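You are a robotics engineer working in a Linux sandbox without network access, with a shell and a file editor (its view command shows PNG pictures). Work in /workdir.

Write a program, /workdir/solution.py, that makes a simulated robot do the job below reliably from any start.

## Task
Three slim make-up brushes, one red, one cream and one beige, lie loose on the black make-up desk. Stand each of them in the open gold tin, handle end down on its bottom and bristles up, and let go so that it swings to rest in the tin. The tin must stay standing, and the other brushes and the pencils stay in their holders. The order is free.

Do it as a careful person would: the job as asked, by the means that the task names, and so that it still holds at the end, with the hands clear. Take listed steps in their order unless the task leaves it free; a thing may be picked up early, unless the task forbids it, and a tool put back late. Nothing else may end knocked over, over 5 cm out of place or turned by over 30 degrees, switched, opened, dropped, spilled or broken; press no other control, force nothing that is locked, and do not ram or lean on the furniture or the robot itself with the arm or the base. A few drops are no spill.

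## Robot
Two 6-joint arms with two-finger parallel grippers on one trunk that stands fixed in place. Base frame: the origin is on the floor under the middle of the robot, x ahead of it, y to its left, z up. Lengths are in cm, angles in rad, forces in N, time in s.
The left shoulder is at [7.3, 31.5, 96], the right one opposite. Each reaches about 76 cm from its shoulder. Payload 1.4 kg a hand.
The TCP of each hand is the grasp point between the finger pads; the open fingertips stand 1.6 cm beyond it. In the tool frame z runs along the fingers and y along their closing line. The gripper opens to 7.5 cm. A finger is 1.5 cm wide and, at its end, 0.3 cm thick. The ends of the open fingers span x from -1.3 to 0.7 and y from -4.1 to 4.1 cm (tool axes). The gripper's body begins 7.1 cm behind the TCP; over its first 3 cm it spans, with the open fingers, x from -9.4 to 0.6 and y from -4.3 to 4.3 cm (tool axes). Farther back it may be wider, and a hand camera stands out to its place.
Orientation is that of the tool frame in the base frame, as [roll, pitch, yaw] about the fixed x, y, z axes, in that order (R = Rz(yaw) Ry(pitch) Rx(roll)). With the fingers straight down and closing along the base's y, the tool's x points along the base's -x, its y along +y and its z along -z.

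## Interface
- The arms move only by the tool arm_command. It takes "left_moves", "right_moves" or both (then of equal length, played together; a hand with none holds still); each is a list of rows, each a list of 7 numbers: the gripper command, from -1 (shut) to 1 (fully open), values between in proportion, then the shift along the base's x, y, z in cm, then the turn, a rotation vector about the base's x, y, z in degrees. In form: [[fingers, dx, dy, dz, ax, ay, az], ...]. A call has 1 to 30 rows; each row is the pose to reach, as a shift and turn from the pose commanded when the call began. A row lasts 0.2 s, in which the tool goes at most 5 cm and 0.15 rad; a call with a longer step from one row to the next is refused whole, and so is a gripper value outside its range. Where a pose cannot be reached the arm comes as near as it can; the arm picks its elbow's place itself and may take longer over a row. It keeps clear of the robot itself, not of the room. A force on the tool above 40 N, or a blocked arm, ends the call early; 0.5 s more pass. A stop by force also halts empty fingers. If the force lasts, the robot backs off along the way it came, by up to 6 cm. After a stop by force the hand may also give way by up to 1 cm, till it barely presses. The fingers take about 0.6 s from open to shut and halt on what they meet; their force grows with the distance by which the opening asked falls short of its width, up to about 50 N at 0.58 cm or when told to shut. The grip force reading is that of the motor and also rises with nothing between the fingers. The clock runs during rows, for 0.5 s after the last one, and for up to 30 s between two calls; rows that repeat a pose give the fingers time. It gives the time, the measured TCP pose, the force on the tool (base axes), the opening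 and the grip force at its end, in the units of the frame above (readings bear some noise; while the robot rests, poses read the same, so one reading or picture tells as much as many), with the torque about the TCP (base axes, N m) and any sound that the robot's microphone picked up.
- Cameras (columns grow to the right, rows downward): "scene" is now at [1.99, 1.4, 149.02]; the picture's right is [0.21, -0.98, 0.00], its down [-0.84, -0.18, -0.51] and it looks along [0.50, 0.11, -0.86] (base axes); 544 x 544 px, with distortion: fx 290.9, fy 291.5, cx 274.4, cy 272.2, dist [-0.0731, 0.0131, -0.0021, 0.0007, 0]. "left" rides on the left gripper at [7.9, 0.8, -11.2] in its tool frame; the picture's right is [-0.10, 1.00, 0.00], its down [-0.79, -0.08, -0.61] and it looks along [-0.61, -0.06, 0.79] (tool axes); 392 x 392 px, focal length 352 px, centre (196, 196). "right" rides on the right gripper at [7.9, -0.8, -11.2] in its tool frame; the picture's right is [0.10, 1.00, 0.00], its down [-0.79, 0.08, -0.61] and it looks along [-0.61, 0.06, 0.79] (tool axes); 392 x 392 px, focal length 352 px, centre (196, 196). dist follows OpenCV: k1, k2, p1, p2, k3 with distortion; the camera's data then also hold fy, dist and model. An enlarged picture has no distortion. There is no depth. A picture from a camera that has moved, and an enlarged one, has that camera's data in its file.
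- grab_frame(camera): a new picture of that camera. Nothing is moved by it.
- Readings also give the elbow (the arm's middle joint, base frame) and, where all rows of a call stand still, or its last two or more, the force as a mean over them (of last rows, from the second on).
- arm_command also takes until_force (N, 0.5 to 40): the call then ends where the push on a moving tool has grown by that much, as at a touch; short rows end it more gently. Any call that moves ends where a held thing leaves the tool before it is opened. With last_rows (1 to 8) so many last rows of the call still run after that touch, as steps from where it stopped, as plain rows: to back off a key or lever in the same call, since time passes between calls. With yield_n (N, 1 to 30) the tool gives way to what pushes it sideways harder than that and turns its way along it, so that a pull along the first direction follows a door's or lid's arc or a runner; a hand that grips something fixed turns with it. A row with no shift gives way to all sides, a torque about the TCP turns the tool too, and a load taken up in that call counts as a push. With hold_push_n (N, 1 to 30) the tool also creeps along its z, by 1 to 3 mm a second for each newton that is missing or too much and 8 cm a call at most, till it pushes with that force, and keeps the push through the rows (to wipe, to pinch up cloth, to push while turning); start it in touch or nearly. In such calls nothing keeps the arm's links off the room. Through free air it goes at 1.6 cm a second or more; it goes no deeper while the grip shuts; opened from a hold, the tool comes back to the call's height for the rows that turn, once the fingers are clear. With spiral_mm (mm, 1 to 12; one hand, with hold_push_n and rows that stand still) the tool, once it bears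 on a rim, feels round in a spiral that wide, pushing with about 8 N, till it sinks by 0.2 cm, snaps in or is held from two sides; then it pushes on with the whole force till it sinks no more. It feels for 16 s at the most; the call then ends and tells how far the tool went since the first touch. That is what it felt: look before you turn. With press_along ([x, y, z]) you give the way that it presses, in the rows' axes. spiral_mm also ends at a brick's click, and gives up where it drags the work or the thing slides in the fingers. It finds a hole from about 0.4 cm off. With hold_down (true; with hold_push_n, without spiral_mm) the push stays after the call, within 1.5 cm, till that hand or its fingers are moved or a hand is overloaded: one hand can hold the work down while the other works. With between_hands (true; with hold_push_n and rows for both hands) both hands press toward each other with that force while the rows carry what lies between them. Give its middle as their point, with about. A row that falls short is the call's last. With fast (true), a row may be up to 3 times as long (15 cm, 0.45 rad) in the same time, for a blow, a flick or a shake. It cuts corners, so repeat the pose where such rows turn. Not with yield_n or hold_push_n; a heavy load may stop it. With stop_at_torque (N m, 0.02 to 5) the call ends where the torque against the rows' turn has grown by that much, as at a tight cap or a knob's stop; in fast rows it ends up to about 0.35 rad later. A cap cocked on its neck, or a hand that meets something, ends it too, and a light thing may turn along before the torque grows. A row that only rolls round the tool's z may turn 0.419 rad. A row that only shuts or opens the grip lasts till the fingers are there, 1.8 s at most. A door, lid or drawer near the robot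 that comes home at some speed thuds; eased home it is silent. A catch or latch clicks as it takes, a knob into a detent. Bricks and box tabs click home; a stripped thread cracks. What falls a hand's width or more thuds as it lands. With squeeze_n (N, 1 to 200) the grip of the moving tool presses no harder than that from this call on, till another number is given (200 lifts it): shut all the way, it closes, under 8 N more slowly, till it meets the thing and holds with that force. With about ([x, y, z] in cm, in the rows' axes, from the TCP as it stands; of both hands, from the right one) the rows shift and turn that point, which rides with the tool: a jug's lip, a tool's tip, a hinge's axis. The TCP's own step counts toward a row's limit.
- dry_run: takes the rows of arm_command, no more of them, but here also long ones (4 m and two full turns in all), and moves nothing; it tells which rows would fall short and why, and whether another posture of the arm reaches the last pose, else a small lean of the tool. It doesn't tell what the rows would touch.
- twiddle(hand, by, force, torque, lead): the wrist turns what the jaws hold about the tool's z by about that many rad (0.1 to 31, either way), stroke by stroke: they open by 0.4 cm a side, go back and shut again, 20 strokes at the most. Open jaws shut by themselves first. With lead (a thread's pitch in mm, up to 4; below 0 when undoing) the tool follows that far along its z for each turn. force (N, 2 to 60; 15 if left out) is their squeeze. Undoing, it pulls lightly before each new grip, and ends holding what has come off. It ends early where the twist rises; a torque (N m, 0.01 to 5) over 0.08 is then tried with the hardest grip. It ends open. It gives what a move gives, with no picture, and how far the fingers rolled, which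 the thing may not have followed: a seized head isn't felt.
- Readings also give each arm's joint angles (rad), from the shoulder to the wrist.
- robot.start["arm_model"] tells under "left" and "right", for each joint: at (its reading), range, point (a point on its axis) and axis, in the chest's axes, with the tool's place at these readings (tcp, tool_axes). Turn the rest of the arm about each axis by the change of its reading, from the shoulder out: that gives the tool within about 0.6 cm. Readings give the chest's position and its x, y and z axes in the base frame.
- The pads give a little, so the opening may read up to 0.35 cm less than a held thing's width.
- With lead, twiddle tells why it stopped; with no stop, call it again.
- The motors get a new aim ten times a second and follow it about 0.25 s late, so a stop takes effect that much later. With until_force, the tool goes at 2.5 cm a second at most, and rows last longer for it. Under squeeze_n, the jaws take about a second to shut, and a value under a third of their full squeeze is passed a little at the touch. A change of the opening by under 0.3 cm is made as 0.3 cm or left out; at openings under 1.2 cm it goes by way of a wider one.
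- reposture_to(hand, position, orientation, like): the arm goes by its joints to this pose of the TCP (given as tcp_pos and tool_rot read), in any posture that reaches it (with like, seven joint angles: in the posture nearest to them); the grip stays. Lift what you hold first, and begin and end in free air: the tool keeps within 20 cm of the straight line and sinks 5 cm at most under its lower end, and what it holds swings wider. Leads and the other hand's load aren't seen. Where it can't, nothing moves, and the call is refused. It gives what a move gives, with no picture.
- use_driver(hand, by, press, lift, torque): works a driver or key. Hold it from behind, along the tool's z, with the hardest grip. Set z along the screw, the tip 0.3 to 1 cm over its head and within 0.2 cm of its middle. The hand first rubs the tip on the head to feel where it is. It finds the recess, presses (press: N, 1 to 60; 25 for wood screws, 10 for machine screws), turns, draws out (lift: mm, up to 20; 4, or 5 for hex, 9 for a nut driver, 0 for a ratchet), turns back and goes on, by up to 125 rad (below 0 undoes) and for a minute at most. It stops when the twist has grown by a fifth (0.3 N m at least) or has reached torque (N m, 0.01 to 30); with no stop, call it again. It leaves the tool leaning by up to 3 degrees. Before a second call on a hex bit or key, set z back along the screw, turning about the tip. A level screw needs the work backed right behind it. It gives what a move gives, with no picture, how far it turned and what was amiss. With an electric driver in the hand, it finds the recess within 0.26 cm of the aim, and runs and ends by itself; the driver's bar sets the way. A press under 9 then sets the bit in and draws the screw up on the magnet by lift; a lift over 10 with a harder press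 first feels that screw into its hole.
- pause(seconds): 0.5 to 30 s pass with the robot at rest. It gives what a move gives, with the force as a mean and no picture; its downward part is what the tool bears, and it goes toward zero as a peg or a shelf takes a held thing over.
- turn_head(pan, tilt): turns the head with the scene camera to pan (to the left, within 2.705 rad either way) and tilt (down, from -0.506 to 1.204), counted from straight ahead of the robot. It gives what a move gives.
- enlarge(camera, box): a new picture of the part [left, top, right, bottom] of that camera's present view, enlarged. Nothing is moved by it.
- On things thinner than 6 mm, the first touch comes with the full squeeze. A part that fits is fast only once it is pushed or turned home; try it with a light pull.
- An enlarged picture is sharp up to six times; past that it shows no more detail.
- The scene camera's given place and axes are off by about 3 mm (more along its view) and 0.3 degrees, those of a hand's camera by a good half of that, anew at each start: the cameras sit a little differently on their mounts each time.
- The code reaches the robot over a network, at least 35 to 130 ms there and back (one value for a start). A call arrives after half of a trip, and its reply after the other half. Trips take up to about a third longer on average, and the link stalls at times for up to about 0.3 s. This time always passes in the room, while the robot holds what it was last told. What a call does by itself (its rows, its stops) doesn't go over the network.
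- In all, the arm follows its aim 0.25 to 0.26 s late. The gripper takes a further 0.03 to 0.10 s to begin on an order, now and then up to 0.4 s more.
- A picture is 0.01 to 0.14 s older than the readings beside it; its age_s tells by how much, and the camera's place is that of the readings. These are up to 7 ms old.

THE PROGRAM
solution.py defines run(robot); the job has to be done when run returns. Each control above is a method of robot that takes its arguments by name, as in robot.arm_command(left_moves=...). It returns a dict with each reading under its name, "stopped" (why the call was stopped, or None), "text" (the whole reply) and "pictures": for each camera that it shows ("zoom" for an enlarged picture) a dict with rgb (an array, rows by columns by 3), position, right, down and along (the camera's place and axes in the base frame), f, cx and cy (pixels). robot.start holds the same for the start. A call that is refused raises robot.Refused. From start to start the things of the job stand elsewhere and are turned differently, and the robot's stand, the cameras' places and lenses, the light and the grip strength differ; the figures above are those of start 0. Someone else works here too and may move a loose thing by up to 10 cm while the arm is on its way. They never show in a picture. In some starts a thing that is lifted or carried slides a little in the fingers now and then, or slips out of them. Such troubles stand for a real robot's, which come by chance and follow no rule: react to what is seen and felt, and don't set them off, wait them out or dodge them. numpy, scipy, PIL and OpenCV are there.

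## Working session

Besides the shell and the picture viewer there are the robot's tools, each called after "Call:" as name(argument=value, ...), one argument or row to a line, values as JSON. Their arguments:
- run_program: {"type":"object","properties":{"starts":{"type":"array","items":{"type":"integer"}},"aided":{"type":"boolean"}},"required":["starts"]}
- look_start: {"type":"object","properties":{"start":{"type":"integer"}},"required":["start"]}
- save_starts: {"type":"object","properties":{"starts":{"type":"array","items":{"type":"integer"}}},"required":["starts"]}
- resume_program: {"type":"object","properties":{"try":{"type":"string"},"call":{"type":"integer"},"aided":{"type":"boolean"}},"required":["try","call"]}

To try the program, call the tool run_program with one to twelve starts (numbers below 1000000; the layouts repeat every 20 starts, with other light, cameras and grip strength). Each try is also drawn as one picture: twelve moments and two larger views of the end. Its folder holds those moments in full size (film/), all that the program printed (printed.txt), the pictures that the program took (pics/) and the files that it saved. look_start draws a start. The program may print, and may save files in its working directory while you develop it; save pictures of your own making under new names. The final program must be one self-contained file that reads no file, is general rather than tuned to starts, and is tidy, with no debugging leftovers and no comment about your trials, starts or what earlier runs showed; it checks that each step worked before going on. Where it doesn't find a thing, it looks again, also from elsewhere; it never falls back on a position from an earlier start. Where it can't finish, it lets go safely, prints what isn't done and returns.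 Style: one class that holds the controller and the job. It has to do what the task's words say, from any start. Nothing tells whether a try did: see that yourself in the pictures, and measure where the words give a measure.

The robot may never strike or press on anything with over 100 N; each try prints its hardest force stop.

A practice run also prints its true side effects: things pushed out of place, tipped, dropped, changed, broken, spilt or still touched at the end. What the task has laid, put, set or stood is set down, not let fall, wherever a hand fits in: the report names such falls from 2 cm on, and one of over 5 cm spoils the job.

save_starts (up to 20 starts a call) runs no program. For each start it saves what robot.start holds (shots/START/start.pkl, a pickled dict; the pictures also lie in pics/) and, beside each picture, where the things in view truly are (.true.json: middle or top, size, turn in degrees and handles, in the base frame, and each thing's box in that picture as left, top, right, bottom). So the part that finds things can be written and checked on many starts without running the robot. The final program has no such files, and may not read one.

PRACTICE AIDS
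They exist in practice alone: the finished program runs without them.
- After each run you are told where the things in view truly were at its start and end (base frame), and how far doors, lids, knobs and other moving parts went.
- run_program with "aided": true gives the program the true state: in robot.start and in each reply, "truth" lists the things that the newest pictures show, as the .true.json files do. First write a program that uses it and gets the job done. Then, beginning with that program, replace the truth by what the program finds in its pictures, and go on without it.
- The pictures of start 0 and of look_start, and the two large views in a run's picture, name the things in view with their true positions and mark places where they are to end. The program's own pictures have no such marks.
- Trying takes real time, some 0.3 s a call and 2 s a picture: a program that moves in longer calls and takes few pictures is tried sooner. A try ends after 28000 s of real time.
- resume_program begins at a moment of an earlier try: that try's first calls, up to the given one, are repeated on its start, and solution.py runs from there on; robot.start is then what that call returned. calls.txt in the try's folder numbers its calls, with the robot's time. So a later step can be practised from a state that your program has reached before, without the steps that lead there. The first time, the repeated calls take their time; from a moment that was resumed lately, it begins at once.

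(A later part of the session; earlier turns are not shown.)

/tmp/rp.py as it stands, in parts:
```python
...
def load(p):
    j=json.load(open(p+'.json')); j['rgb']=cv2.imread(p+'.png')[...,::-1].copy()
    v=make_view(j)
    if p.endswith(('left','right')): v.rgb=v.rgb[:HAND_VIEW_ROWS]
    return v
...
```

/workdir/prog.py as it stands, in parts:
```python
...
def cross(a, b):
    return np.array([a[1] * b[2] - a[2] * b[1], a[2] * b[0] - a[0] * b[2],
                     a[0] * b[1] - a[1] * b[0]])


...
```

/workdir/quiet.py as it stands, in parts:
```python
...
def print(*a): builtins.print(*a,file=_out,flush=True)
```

```bash
cd /workdir && python - <<'E'
import re,ast
last=None
L=open('runs/024_start110/out.txt').read().split('\n')
for i,l in enumerate(L):
    m=re.search(r"\('pow', (\[[^\]]*\]), (\d+)",l)
    if m and m.group(1,2)!=last: last=m.group(1,2); print(i,l[:45],last)
E
grep -v "^LAGS\|find_tin\|count_st" runs/024_start110/out.txt | cut -c1-200 | awk '/^  #4[0-9] /,/^  #7[0-9] zoom/' | head -60
```

```text
0   #2 scene  [('ble', [46.1, 24.2, 74.5], 90), ('[56.3, 29.0, 78.1]', '0')
159   #89 zoom stand/gauge [('ble', [46.1, 24.2,  ('[56.8, 28.7, 78.1]', '0')
177   #99 zoom stand/gauge [('ble', [46.1, 24.2,  ('[58.2, 22.6, 78.1]', '0')
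386   #214 zoom stand/insert [('ble', [45.7, 24.2 ('[58.4, 22.6, 78.1]', '0')
478   #267 zoom stand/insert [('ble', [59.5, 22.2 ('[58.5, 22.6, 78.1]', '0')
  #40 47.5 left 5 [47.96, 19.66, 83.4] [-2.1, 2.2, -2.9] 7.47  
> survey
< plan_path 100.99997102187517  0.0s
  #41 51.6 left 17 [25.08, 50.15, 100.89] [5.4, 3.8, 2.8] 7.47  
  #42 zoom survey [('ble', [46.1, 24.2, 74.5], 90), ('gol', [56.3, 29.0, 74.4], None), ('bro', [47.0, 4.0, 74.5], 90), ('eye', [44.9, 21.8, 74.5], 90)]
  #43 zoom survey [('ble', [46.1, 24.2, 74.5], 90), ('gol', [56.3, 29.0, 74.4], None), ('bro', [47.0, 4.0, 74.5], 90), ('eye', [44.9, 21.8, 74.5], 90)]
< find_brushes [{'butt': [45.27, 30.4, 74.5], 'way': [-0.0, 1.0, 0.0], 'evidence': -0.39, 'sure': True, 'sides': [0.95, 0.98]}, {'butt': [46.34, 33.35, 74.5], 'way': [0.0, 1.0, 0.0], 'evidence': -0.91
< plan_shift None  0.6s
< plan_shift None  0.6s
< plan_shift [{'arm': {'hand': 'left', 'opening': 7.5}, 'hold': {'butt': [5.24, 0.0, -1.0], 'way': [0.94, 0.0, -0.34], 'along': 6, 'tilt': -20, 'facing': 1}, 'opening': 2.6, 'ease': 2.67}, [[40.0, 17.
> pick {'arm': {'hand': 'left', 'opening': 7.5}, 'hold': {'butt': [5.24, 0.0, -1.0], 'way': [0.94, 0.0, -0.34], 'along': 6, 'tilt': -20, 'facing': 1}, 'opening': 2.6, 'ease': 2.67}
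< plan_path 100.99994204374987  0.0s
  #44 59.4 left 20 [47.42, 7.31, 82.65] [-5.9, 2.1, -0.7] 2.63  
> refind {'butt': [47.34, 12.32, 74.5], 'way': [-0.01, 1.0, 0.0], 'evidence': -0.49, 'sure': True, 'sides': [1.0, 0.96]} 2.5
  #45 left pick/refind [('ble', [46.1, 24.2, 74.5], 90), ('gol', [56.3, 29.0, 74.4], None), ('bro', [47.0, 4.0, 74.5], 90), ('eye', [44.9, 21.8, 74.5], 90), ('pow', [56.3, 29.0, 78.1], 0)]
< refind {'butt': [48.13, 9.78, 74.5], 'way': [0.05, 1.0, 0.0]}  0.1s
  #46 60.5 left 2 [47.84, 4.84, 78.29] [-6.3, 2.7, 0.8] 2.63  
> refind {'butt': [48.13, 9.78, 74.5], 'way': [0.05, 1.0, 0.0]} 1.0
  #47 left pick/refind [('ble', [46.1, 24.2, 74.5], 90), ('gol', [56.3, 29.0, 74.4], None), ('bro', [47.0, 4.0, 74.5], 90), ('eye', [44.9, 21.8, 74.5], 90), ('pow', [56.3, 29.0, 78.1], 0)]
< refind {'butt': [47.8, 8.79, 74.5], 'way': [0.06, 1.0, 0.0]}  0.0s
  #48 61.9 left 3 [47.76, 3.6, 76.63] [-2.0, 2.6, 2.5] 2.63  
  #49 62.8 left 2 [47.82, 3.54, 76.14] [0.3, 0.1, 1.4] 2.63  
  #50 63.8 left 2 [47.84, 3.54, 76.06] [0.3, 1.1, 4.1] 2.63  
  #51 64.8 left 2 [47.85, 3.54, 76.01] [-0.1, 0.3, 5.8] 2.63  
< lower True lag 1.60 [47.82  2.8  75.16]
> refind {'butt': [47.8, 8.79, 74.5], 'way': [0.06, 1.0, 0.0]} 1.0
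  #52 left pick/refind [('ble', [46.1, 24.2, 74.5], 90), ('gol', [56.3, 29.0, 74.4], None), ('bro', [47.0, 4.0, 74.5], 90), ('eye', [44.9, 21.8, 74.5], 90), ('pow', [56.3, 29.0, 78.1], 0)]
< refind {'butt': [47.68, 8.25, 74.5], 'way': [0.06, 1.0, 0.0]}  0.1s
  #53 66.0 left 1 [48.07, 3.44, 76.0] [-0.7, 0.8, 5.5] 1.7  
  #54 66.8 left 1 [48.08, 3.46, 75.95] [-0.2, 0.7, 7.6] 1.7  
  #55 67.8 left 1 [48.36, 3.37, 75.98] [2.2, -0.2, 6.4] 0.81  
  #56 69.2 left 4 [47.28, 3.88, 78.9] [-0.1, 0.4, -2.1] 0.81  
> lay {'butt': [5.24, 0.0, -1.0], 'way': [0.94, 0.0, -0.34], 'along': 6, 'tilt': -20, 'facing': 1} [[40.0, 17.28, 75.35]]
< plan_path 80.16032762528395  0.0s
  #57 70.8 left 5 [39.97, 17.18, 79.62] [5.8, -2.1, -1.1] 0.81  
  #58 72.0 left 3 [40.3, 17.07, 76.78] [-0.7, -0.5, 1.9] 0.81  
  #59 73.0 left 2 [40.23, 17.2, 76.29] [-0.9, 0.0, 0.9] 0.81  
  #60 74.0 left 2 [40.32, 17.17, 75.94] [1.3, -0.5, 3.3] 0.81  
  #61 74.9 left 2 [40.32, 17.18, 75.89] [-1.2, 0.0, 7.4] 0.81  
  #62 75.9 left 2 [40.31, 17.17, 75.84] [-1.2, 0.0, 10.4] 0.81  
< lower True lag 1.49 [40.32 16.44 74.99]
> let_go
  #63 76.9 left 1 [39.54, 17.16, 75.88] [-2.6, 0.1, 10.7] 2.59  
  #64 78.5 left 5 [39.52, 19.59, 82.32] [-0.4, -0.4, -1.4] 2.63  
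> survey
< plan_path 100.99997102187517  0.0s
  #65 81.9 left 14 [25.14, 49.83, 100.52] [-0.1, -0.7, -1.8] 2.63  
  #66 zoom survey [('ble', [46.1, 24.2, 74.5], 90), ('gol', [56.3, 29.0, 74.4], None), ('bro', [39.4, 17.1, 74.5], 90), ('eye', [44.9, 21.8, 74.5], 90)]
  #67 zoom survey [('ble', [46.1, 24.2, 74.5], 90), ('gol', [56.3, 29.0, 74.4], None), ('bro', [39.4, 17.1, 74.5], 90), ('eye', [44.9, 21.8, 74.5], 90)]
< find_brushes [{'butt': [46.4, 33.36, 74.5], 'way': [0.03, 1.0, 0.0], 'evidence': -0.76, 'sure': False, 'sides': [0.96, 0.98]}, {'butt': [39.13, 25.38, 74.5], 'way': [-0.07, 1.0, 0.0], 'evidence': -0
> pick {'arm': {'hand': 'left', 'opening': 2.6}, 'hold': {'butt': [11.19, 0.0, 5.73], 'way': [0.93, 0.0, 0.37], 'along': 12.5, 'tilt': 22, 'facing': 1}, 'opening': 4.0, 'ease': 3.0}
< plan_path 100.99994204374987  0.0s
  #68 87.7 left 18 [39.9, 12.88, 83.07] [-2.1, 2.6, 1.4] 4.03  
> refind {'butt': [39.13, 25.38, 74.5], 'way': [-0.07, 1.0, 0.0], 'evidence': -0.43, 'sure': True, 'sides': [0.97, 0.94]} 2.5
  #69 left pick/refind [('ble', [46.1, 24.2, 74.5], 90), ('gol', [56.3, 29.0, 74.4], None), ('bro', [39.4, 17.1, 74.5], 90), ('eye', [44.9, 21.8, 74.5], 90), ('pow', [56.3, 29.0, 78.1], 0)]
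< refind {'butt': [39.27, 23.99, 74.5], 'way': [-0.01, 1.0, 0.0]}  0.1s
  #70 88.8 left 2 [39.68, 11.3, 78.7] [0.1, 1.4, 0.9] 4.03  
> refind {'butt': [39.27, 23.99, 74.5], 'way': [-0.01, 1.0, 0.0]} 1.0
  #71 left pick/refind [('ble', [46.1, 24.2, 74.5], 90), ('gol', [56.3, 29.0, 74.4], None), ('bro', [39.4, 17.1, 74.5], 90), ('eye', [44.9, 21.8, 74.5], 90), ('pow', [56.3, 29.0, 78.1], 0)]
< refind {'butt': [39.24, 24.19, 74.5], 'way': [-0.01, 1.0, 0.0]}  0.0s
```

```bash
cd /workdir && sed -n 140,182p runs/024_start110/out.txt | grep -v "^LAGS\|find_tin\|count_st" | sed "s/('ble[^)]*), ('gol[^)]*), //" | cut -c1-170; python - <<'E'
import pickle,cv2,numpy as np
L=pickle.load(open('/workdir/runs/024_start110/log.pkl','rb'))
ims=[]
for e in L:
    if e['n'] in (66,89,90,92,99,100):
        im=cv2.resize(np.asarray(e['pic']['rgb'])[...,::-1].astype(np.uint8),(392,392)); cv2.putText(im,str(e['n']),(4,16),0,0.5,(0,255,0),1); ims.append(im)
cv2.imwrite('/workdir/my/t110.png',np.vstack([np.hstack(ims[:3]),np.hstack((ims+ims)[3:6])]))
E
```

```text
> refind {'butt': [39.24, 24.19, 74.5], 'way': [-0.01, 1.0, 0.0]} 1.0
  #78 left pick/refind [('bro', [39.4, 17.1, 74.5], 90), ('eye', [44.9, 21.8, 74.5], 90), ('pow', [56.3, 29.0, 78.1], 0)]
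< refind {'butt': [39.22, 24.49, 74.5], 'way': [-0.02, 1.0, 0.0]}  0.0s
  #79 96.0 left 1 [39.41, 11.55, 75.1] [-2.4, 2.4, 5.6] 1.74  
  #80 96.8 left 1 [39.43, 11.57, 75.01] [-4.2, 2.4, 7.9] 1.74  
  #81 97.8 left 1 [39.29, 11.54, 75.02] [-2.9, -0.1, 7.0] 0.81  
  #82 99.4 left 5 [39.07, 11.8, 79.34] [2.8, -4.2, -2.8] 0.85  
> stand {'butt': [11.19, 0.0, 5.73], 'way': [0.93, 0.0, 0.37], 'along': 12.5, 'tilt': 22, 'facing': 1}
< plan_heading [1.0, -0.02, 0.0]  0.0s
> gauge {'butt': [11.19, 0.0, 5.73], 'way': [0.93, 0.0, 0.37], 'along': 12.5, 'tilt': 22, 'facing': 1} [1.0, -0.02, 0.0] [50.42, 32.4, 74.0]
< plan_path 92.5441476031936  0.0s
  #83 104.1 left 20 [51.15, 32.31, 92.05] [2.9, -0.8, -3.0] 0.81  
  #84 105.5 left 4 [51.32, 32.46, 89.95] [0.3, -0.2, 1.7] 0.81  
  #85 106.5 left 2 [51.36, 32.42, 89.52] [0.1, -0.3, 2.5] 0.81  
  #86 107.5 left 2 [51.35, 32.45, 88.95] [0.4, 0.5, 1.9] 0.81  
  #87 108.4 left 2 [51.54, 32.43, 88.74] [-1.1, 0.6, 3.3] 0.81  
  #88 109.4 left 2 [51.76, 32.4, 88.75] [-2.7, -0.1, 4.6] 0.81  
< lower True lag 1.19 [51.24 32.54 76.19]
  #89 zoom stand/gauge [('bro', [54.2, 32.1, 82.4], 6), ('eye', [44.9, 21.8, 74.5], 90), ('pow', [56.8, 28.7, 78.1], 0)]
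  #90 left stand/gauge [('bro', [54.2, 32.1, 82.4], 6), ('eye', [44.9, 21.8, 74.5], 90), ('pow', [56.8, 28.7, 78.1], 0)]
  #91 111.2 left 5 [51.92, 32.45, 98.65] [-3.5, -0.9, -2.6] 0.81  
< find_butt None  0.0s
< gauge [None, '..']  0.1s
  #92 zoom stand [('bro', [54.1, 32.1, 92.1], 4), ('eye', [44.9, 21.8, 74.5], 90), ('pow', [56.8, 28.7, 78.1], 0)]
< plan_heading [1.0, -0.03, 0.0]  0.0s
> gauge {'butt': [11.19, 0.0, 5.73], 'way': [0.93, 0.0, 0.37], 'along': 12.5, 'tilt': 22, 'facing': 1} [1.0, -0.03, 0.0] [56.96, 21.62, 74.0]
< plan_path 99.43274630327485  0.0s
  #93 113.4 left 7 [57.62, 21.8, 92.71] [-7.3, 1.4, -0.8] 0.81  
  #94 114.8 left 4 [57.91, 21.76, 90.23] [-0.1, 0.9, 3.4] 0.81  
  #95 115.8 left 2 [57.92, 21.78, 89.77] [0.3, 0.3, 1.6] 0.81  
  #96 116.8 left 2 [57.9, 21.79, 89.21] [0.7, -0.3, 2.2] 0.81  
  #97 117.8 left 2 [58.19, 21.7, 89.13] [0.3, -0.5, 2.5] 0.81  
  #98 118.8 left 2 [58.35, 21.71, 89.12] [-0.4, 0.7, 4.2] 0.81  
< lower True lag 1.55 [57.92 21.75 76.55]
  #99 zoom stand/gauge [('bro', [60.3, 21.9, 82.8], 0), ('eye', [44.9, 21.8, 74.5], 90), ('pow', [58.2, 22.6, 78.1], 0)]
  #100 left stand/gauge [('bro', [60.3, 21.9, 82.8], 0), ('eye', [44.9, 21.8, 74.5], 90), ('pow', [58.2, 22.6, 78.1], 0)]
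  #101 120.5 left 5 [58.63, 21.76, 98.7] [-1.6, -1.3, -4.5] 0.81  
< find_butt None  0.0s
< gauge [None, '..']  0.1s
```

View /workdir/my/t110.png

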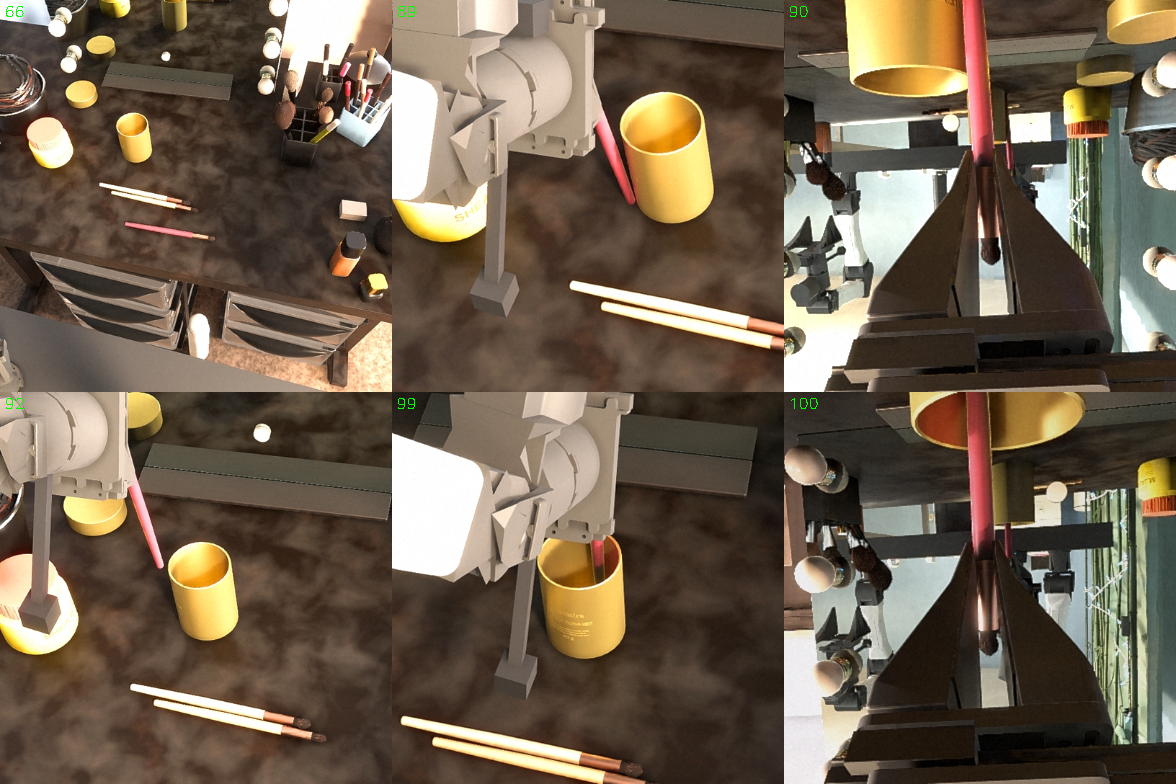

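```bash
cd /workdir && cat > /tmp/ge.py <<'E'
import glob,re,ast,numpy as np,sys
np.set_printoptions(precision=2,suppress=True,linewidth=200)
E=[];none=0;D=[]
for f in sorted(x for g in sys.argv[1:] for x in glob.glob('/workdir/runs/'+g+'/out.txt')):
    for l in open(f):
        if l.startswith('< find_tin ['): tin=np.array(ast.literal_eval(l[11:l.index(']')+1]))
        if l.startswith('> gauge'):
            v=re.findall(r'\[[^\[\]]*\]',l); a=np.array(ast.literal_eval(v[2])); d=np.linalg.norm(np.array(ast.literal_eval(v[3]))-tin) if len(v)>3 else 0
        if l.startswith('< gauge'):
            m=re.search(r'\[(-?[\d.]+), (-?[\d.]+), (-?[\d.]+)\]',l); D.append(round(d))
            if not m: none+=1; print('none',f[14:-8],round(d)); continue
            e=np.array(m.groups(),float); E.append([e@a,e@np.cross([0,0,1],a),e[2],np.linalg.norm(e)])
E=np.array(E); print(len(E),none,np.unique(D,return_counts=True)); print(np.percentile(E,[0,2,16,50,84,98,100],axis=0).T)
E
python /tmp/ge.py '01[0-7]_*' '02[34]_*'; grep -h "^< gauge" runs/024_start110/out.txt; for r in 024_start108 024_start111; do echo == $r; grep -v "^LAGS\|find_tin\|count_st" runs/$r/out.txt | grep -B16 -m1 "^! .*held thing" | sed "s/('gol[^)]*), //" | cut -c1-180; done
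```

```text
none 014_start77 7
none 024_start110 7
none 024_start110 7
105 3 (array([ 7,  9, 10, 12]), array([15, 38,  1, 54]))
[[-1.92 -1.65 -0.97 -0.25  0.37  2.67  3.65]
 [-1.28 -1.25 -0.9  -0.09  0.37  0.93  1.07]
 [-2.76 -2.43 -1.92 -0.26  0.53  1.16  1.39]
 [ 0.26  0.38  0.71  1.32  2.22  3.48  4.41]]
< gauge [None, '..']  0.1s
< gauge [None, '..']  0.1s
< gauge [[2.59, -0.89, -2.25], '..']  0.1s
< gauge [[-1.41, -0.18, -1.48], '..']  0.1s
< gauge [[0.48, -0.91, -1.97], '..']  0.1s
< gauge [[0.06, -0.82, -1.94], '..']  0.1s
== 024_start108
  #143 163.6 left 2 [46.98, 20.23, 75.79] [-2.7, 1.1, 2.6] 2.62  
  #144 164.6 left 2 [47.01, 20.2, 75.78] [-1.2, -1.5, 3.9] 2.64  
  #145 165.5 left 2 [47.03, 20.19, 75.74] [-4.6, 0.7, 5.9] 2.64  
< lower True lag 1.57 [47.04 20.2  74.62]
> refind {'butt': [47.02, 33.14, 74.5], 'way': [0.01, 1.0, 0.0]} 1.0
  #146 left pick/refind [('ble', [46.6, 24.2, 74.5], 90), ('bro', [58.5, 13.0, 81.7], 31), ('eye', [44.3, 22.3, 74.5], 90), ('pow', [56.7, 13.2, 78.1], 0)]
< refind {'butt': [47.18, 33.14, 74.5], 'way': [0.01, 1.0, 0.0]}  0.0s
  #147 166.7 left 1 [46.9, 20.2, 75.7] [-3.5, 0.9, 5.7] 1.76  
  #148 167.4 left 1 [46.91, 20.19, 75.66] [-6.2, 0.7, 6.5] 1.76  
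  #149 168.3 left 1 [46.76, 20.23, 75.68] [-1.2, -2.2, 7.3] 0.82  
  #150 169.9 left 5 [46.42, 20.65, 79.33] [-0.1, -1.1, -2.5] 0.81  
> stand {'butt': [11.19, 0.0, 5.73], 'way': [0.93, 0.0, 0.37], 'along': 12.5, 'tilt': 22, 'facing': 1}
< plan_heading [0.95, -0.32, 0.0]  0.0s
> gauge {'butt': [11.19, 0.0, 5.73], 'way': [0.93, 0.0, 0.37], 'along': 12.5, 'tilt': 22, 'facing': 1} [0.95, -0.32, 0.0] [49.84, 19.12, 74.0]
< plan_path 92.54361278546527  0.0s
  #151 173.1 left 19 [46.09, 19.41, 89.99] [-0.9, 0.4, -0.5] 0.0 stopped in row 12 (left hand): the held thing left the tool; the commanded pose is now the measured one ['heard: th
! gauge RuntimeError('stopped in row 12 (left hand): the held thing left the tool; the commanded pose is now the measured one')
== 024_start111
> refind {'butt': [44.8, 30.96, 74.5], 'way': [0.11, 0.99, 0.0]} 1.0
  #152 left pick/refind [('ble', [46.6, 24.2, 74.5], 90), ('bro', [58.6, 35.1, 81.7], 31), ('eye', [44.2, 22.2, 74.5], 90), ('pow', [57.2, 33.9, 78.1], 0)]
< refind {'butt': [45.01, 30.81, 74.5], 'way': [0.11, 0.99, 0.0]}  0.0s
  #153 177.4 left 2 [43.89, 18.8, 76.66] [0.6, 0.6, 1.7] 2.57  
  #154 178.3 left 2 [43.89, 18.78, 76.21] [-0.2, -0.1, 1.6] 2.57  
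  #155 179.3 left 2 [43.97, 18.75, 75.68] [2.7, -0.4, 0.8] 2.57  
  #156 180.2 left 2 [43.97, 18.74, 75.41] [-0.7, 0.2, 4.0] 2.57  
  #157 181.2 left 2 [43.97, 18.74, 75.4] [-1.7, 0.0, 5.5] 2.57  
< lower True lag 1.30 [43.94 18.33 74.35]
> refind {'butt': [45.01, 30.81, 74.5], 'way': [0.11, 0.99, 0.0]} 1.0
  #158 left pick/refind [('ble', [46.6, 24.2, 74.5], 90), ('bro', [58.6, 35.1, 81.7], 31), ('eye', [44.2, 22.2, 74.5], 90), ('pow', [57.2, 33.9, 78.1], 0)]
< refind {'butt': [45.15, 30.77, 74.5], 'way': [0.1, 1.0, 0.0]}  0.0s
  #159 182.0 left 1 [43.74, 18.77, 75.39] [-0.1, -0.8, 6.7] 1.68  
  #160 182.8 left 1 [43.75, 18.82, 75.37] [-2.6, 1.3, 9.4] 1.68  
  #161 183.7 left 1 [43.44, 18.87, 75.36] [-3.0, 0.2, 9.4] 0.86  
  #162 185.9 left 5 [43.28, 18.94, 79.38] [0.5, -0.2, -0.3] 0.0 stopped in row 5 (left hand): the held thing left the tool; the commanded pose is now the measured one ['stopped in 
! pick RuntimeError('stopped in row 5 (left hand): the held thing left the tool; the commanded pose is now the measured one')
```

```bash
cd /workdir && for r in 024_start107 024_start108 024_start109 024_start111; do echo == $r; grep "^LAGS pick\|^> pick\|^! pick\|^! gauge" -A1 runs/$r/out.txt | grep "^< lower\|^> pick\|^! pick\|^! gauge" | sed "s/.*'along'/along/" | cut -c1-80 | paste -sd' ' | sed 's/ along/\nalong/g'; done; python - <<'E'
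import pickle,cv2,numpy as np
ims=[]
for r,hi in (('108',146),('111',158)):
    L=[e for e in pickle.load(open(f'/workdir/runs/024_start{r}/log.pkl','rb')) if e['stack'][-1:]==['refind'] and e['n']<=hi][-6:]
    for e in L:
        im=cv2.resize(np.asarray(e['pic']['rgb'])[:300,70:330,::-1].astype(np.uint8),(260,300)); cv2.putText(im,r+' #%d'%e['n'],(4,16),0,0.5,(0,255,0),1); ims.append(im)
cv2.imwrite('/workdir/my/t111.png',np.vstack([np.hstack(ims[:6]),np.hstack(ims[6:])]))
E
```

```text
== 024_start107
along: 8.5, 'tilt': 10, 'facing': 1}, 'opening': 4.0, 'ease': 3.0}
along: 6, 'tilt': 0, 'facing': 1}, 'opening': 4.0, 'ease': 2.35}
along: 12.5, 'tilt': 22, 'facing': 1}, 'opening': 4.0, 'ease': 2.95}
along: 12.5, 'tilt': 22, 'facing': 1}, 'opening': 1.7, 'ease': 0.71}
along: 12.5, 'tilt': 22, 'facing': 1}, 'opening': 4.0, 'ease': 3.0}
== 024_start108
along: 8.5, 'tilt': 10, 'facing': 1}, 'opening': 4.0, 'ease': 3.0}
along: 8, 'tilt': -10, 'facing': 1}, 'opening': 4.0, 'ease': 2.97}
along: 12.5, 'tilt': 22, 'facing': 1}, 'opening': 4.0, 'ease': 3.0}
along: 12.5, 'tilt': 22, 'facing': 1}, 'opening': 1.7, 'ease': 0.82} ! pick RuntimeError('the brush does not lie where it was seen')
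along: 12.5, 'tilt': 22, 'facing': 1}, 'opening': 2.6, 'ease': 1.1} ! gauge RuntimeError('stopped in row 12 (left hand): the held thing left the too
along: 12.5, 'tilt': 22, 'facing': 1}, 'opening': 2.6, 'ease': 1.83} ! pick RuntimeError('the brush does not lie where it was seen')
along: 12.5, 'tilt': 0, 'facing': 1}, 'opening': 2.6, 'ease': 2.73}
along: 12.5, 'tilt': 22, 'facing': 1}, 'opening': 4.0, 'ease': 3.0}
along: 6, 'tilt': -20, 'facing': 1}, 'opening': 2.6, 'ease': 2.01}
along: 12.5, 'tilt': 22, 'facing': 1}, 'opening': 4.0, 'ease': 3.0}
== 024_start109
along: 8.5, 'tilt': 10, 'facing': 1}, 'opening': 4.0, 'ease': 3.0}
along: 6, 'tilt': -20, 'facing': -1}, 'opening': 4.0, 'ease': 2.22}
along: 12.5, 'tilt': 22, 'facing': 1}, 'opening': 4.0, 'ease': 2.61}
along: 12.5, 'tilt': 22, 'facing': 1}, 'opening': 1.7, 'ease': 0.68} ! pick RuntimeError('the brush does not lie where it was seen')
along: 11.5, 'tilt': 22, 'facing': 1}, 'opening': 2.6, 'ease': 1.08}
along: 12.5, 'tilt': 22, 'facing': 1}, 'opening': 4.0, 'ease': 3.0}
== 024_start111
along: 8.5, 'tilt': 10, 'facing': 1}, 'opening': 4.0, 'ease': 3.0} ! pick RuntimeError('the brush is not under the hand')
along: 8.5, 'tilt': 10, 'facing': 1}, 'opening': 4.0, 'ease': 3.0}
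along: 6, 'tilt': -10, 'facing': 1}, 'opening': 4.0, 'ease': 2.68}
along: 12.5, 'tilt': 22, 'facing': 1}, 'opening': 4.0, 'ease': 2.43}
along: 12.5, 'tilt': 22, 'facing': 1}, 'opening': 1.7, 'ease': 0.8} ! pick RuntimeError('the brush does not lie where it was seen')
along: 12.5, 'tilt': 0, 'facing': 1}, 'opening': 2.6, 'ease': 1.9} ! pick RuntimeError('stopped in row 5 (left hand): the held thing left the tool;
along: 12.5, 'tilt': 22, 'facing': 1}, 'opening': 4.0, 'ease': 3.0} ! pick RuntimeError('the fingers did not close on a brush')
```

View /workdir/my/t111.png

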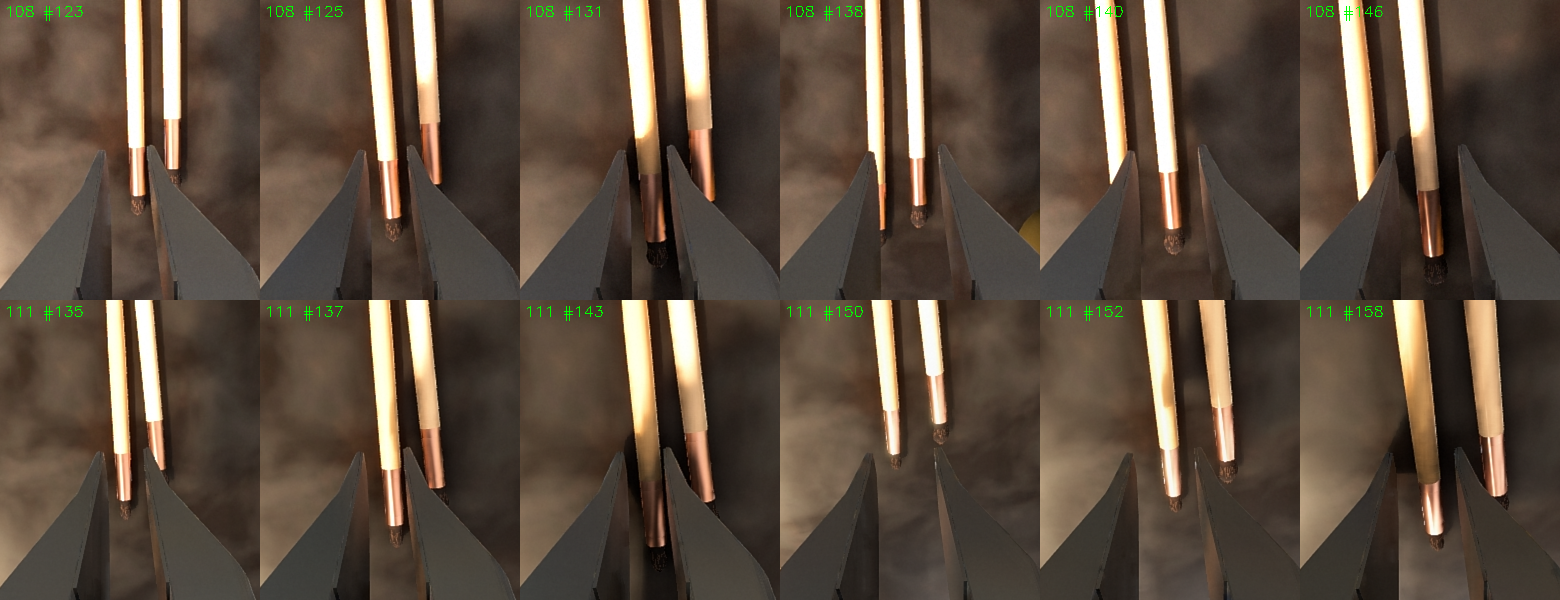

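```bash
cd /workdir && cat > /tmp/pk.py <<'E'
import glob,re,sys
for f in sorted(x for g in sys.argv[1:] for x in glob.glob('/workdir/runs/'+g+'/out.txt')):
    print('==',f[14:-8])
    for blk in open(f).read().split('\n> pick')[1:]:
        blk=blk.split('\n> survey')[0]
        h=re.search(r"'along': ([\d.]+), 'tilt': (-?\d+), 'facing': (-?\d)\}, 'opening': ([\d.]+)",blk).groups()
        t=re.search(r"< lower True lag (.*)",blk); w=[x for x in re.findall(r"\] \[[^\]]*\] ([\d.]+) ",blk) if float(x)<1.4]
        e=re.findall(r"RuntimeError\('(.{0,50})",blk)
        print(*h,t and t.group(1),' '.join(w[:6]),e[:1] or '')
E
python /tmp/pk.py 024_start108 024_start111; grep -c "held thing left" runs/*/out.txt | grep -v ":0"; grep -h -A12 "^! stand.*held thing\|^! pick.*held thing" runs/024_start1{08,11}/out.txt | grep "zoom survey" | cut -c1-200
```

```text
== 024_start108
8.5 10 1 4.0 1.57 [39.93 12.57 74.62] 0.82 0.82 0.82 0.82 0.82 0.82 
8 -10 1 4.0 1.26 [47.6   3.09 74.82] 0.81 0.81 0.81 0.81 0.81 0.81 
runs/005_start5/out.txt:1
runs/011_start66/out.txt:6
runs/012_start61/out.txt:4
runs/012_start66/out.txt:2
runs/024_start108/out.txt:3
runs/024_start111/out.txt:2
  #157 zoom survey [('ble', [48.1, 15.3, 74.5], 90), ('bro', [58.6, 13.0, 81.7], 31), ('eye', [43.9, 22.3, 74.5], 90)]
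  #158 zoom survey [('ble', [48.1, 15.3, 74.5], 90), ('bro', [58.6, 13.0, 81.7], 31), ('eye', [43.9, 22.3, 74.5], 90)]
  #168 zoom survey [('ble', [46.6, 24.2, 74.5], 90), ('gol', [57.2, 33.9, 74.4], None), ('bro', [58.6, 35.1, 81.7], 31), ('eye', [44.6, 21.9, 74.5], 90)]
  #169 zoom survey [('ble', [46.6, 24.2, 74.5], 90), ('gol', [57.2, 33.9, 74.4], None), ('bro', [58.6, 35.1, 81.7], 31), ('eye', [44.6, 21.9, 74.5], 90)]Traceback (most recent call last):
  File "/tmp/pk.py", line 7, in <module>
    t=re.search(r"< lower True lag (.*)",blk); w=[x for x in re.findall(r"\] \[[^\]]*\] ([\d.]+) ",blk) if float(x)<1.4]
                                                                                                           ~~~~~^^^
ValueError: could not convert string to float: '..'
```

```bash
cd /workdir && sed -i 's/\*\\\] (\[\\d\.\]+) "/*\\] (\\d[\\d.]*) "/' /tmp/pk.py && python /tmp/pk.py 024_start108 024_start111 012_start61 012_start66
```

```text
== 012_start61
12.5 17 1 4.0 None  ["the brush does not lie where it was seen')"]
11.5 22 1 4.0 1.40 [51.24 21.49 74.97] 0.85 0.83 0.83 0.83 0.83 0.83 
6 30 -1 4.0 1.38 [46.56 11.45 75.96] 0.81 0.81 0.96 0.0 ['stopped in row 1 (right hand): the held thing left']
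11.5 17 1 4.0 1.36 [44.48 10.56 74.92] 0.83 0.83 0.83 0.83 0.83 0.83 
4 30 -1 4.0 1.38 [52.37 10.22 75.97] 0.81 0.81 0.0 ['stopped in row 4 (right hand): the held thing left']
6 30 -1 4.0 1.43 [48.21 12.71 76.02] 0.0 ["the fingers did not close on a brush')"]
8 -20 1 4.0 1.24 [52.79  8.61 74.8 ] 0.83 0.81 0.81 0.81 0.81 0.81 
12.5 22 1 4.0 1.42 [46.61 10.05 74.99] 0.83 0.83 0.83 0.83 0.83 0.83 ["INJECTED')"]
12.5 22 1 4.0 1.43 [46.98 10.41 75.  ] 0.83 0.83 0.83 0.83 0.83 0.83 
== 012_start66
12.5 22 1 4.0 1.39 [38.9   7.99 73.93] 0.86 0.83 0.83 0.83 0.83 0.83 
8 0 -1 4.0 1.37 [47.08 25.67 74.93] 0.83 0.83 0.83 0.83 0.83 0.83 
12.5 22 1 4.0 1.34 [42.74 19.31 74.39] 0.83 0.83 0.83 0.83 0.83 0.83 
4 20 -1 2.6 1.69 [46.87 10.1  76.27] 0.8 0.8 0.0 ['stopped in row 4 (right hand): the held thing left']
10 10 -1 4.0 1.45 [40.02  9.24 76.04] 0.8 0.8 0.8 0.8 0.8 0.8 
11.5 22 1 4.0 None  ["the brush does not lie where it was seen')"]
12.5 22 1 4.0 1.43 [37.81 11.55 73.97] 0.83 0.83 0.83 0.83 0.83 0.83 ["INJECTED')"]
12.5 22 1 4.0 1.40 [36.58 11.63 73.94] 0.83 0.83 0.83 0.83 0.83 0.83 
== 024_start108
8.5 10 1 4.0 1.57 [39.93 12.57 74.62] 0.82 0.82 0.82 0.82 0.82 0.82 
8 -10 1 4.0 1.26 [47.6   3.09 74.82] 0.81 0.81 0.81 0.81 0.81 0.81 
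12.5 22 1 4.0 1.28 [37.99 10.69 74.85] 0.82 0.82 0.82 0.82 0.82 0.82 
12.5 22 1 1.7 1.55 [44.4  17.89 74.6 ]  ["the brush does not lie where it was seen')"]
12.5 22 1 2.6 1.57 [47.04 20.2  74.62] 0.82 0.81 0.0 ['stopped in row 12 (left hand): the held thing left']
12.5 22 1 2.6 1.56 [44.16 17.91 74.61]  ["the brush does not lie where it was seen')"]
12.5 0 1 2.6 1.39 [44.36 17.73 74.44] 0.82 0.82 0.82 0.82 0.82 0.82 
12.5 22 1 4.0 1.62 [40.36 17.77 74.67] 0.82 0.82 0.82 0.82 0.82 0.82 
6 -20 1 2.6 1.20 [47.83 17.15 74.76] 0.79 0.79 0.79 0.79 0.79 0.79 
12.5 22 1 4.0 1.15 [45.45 15.97 74.72] 0.82 0.82 0.82 0.82 0.82 0.82 
== 024_start111
8.5 10 1 4.0 None  ["the brush is not under the hand')"]
8.5 10 1 4.0 1.17 [35.06 11.75 74.73] 0.86 0.86 0.86 0.86 0.86 0.86 
6 -10 1 4.0 1.54 [47.15  6.72 74.59] 0.86 0.86 0.86 0.86 0.86 0.86 
12.5 22 1 4.0 1.52 [40.74  9.97 75.09] 0.86 0.86 0.86 0.86 0.86 0.86 
12.5 22 1 1.7 1.65 [44.15 18.52 74.7 ]  ["the brush does not lie where it was seen')"]
12.5 0 1 2.6 1.30 [43.94 18.33 74.35] 0.86 0.0 ['stopped in row 5 (left hand): the held thing left ']
12.5 22 1 4.0 1.23 [46.53 21.04 74.8 ]  ["the fingers did not close on a brush')"]
```

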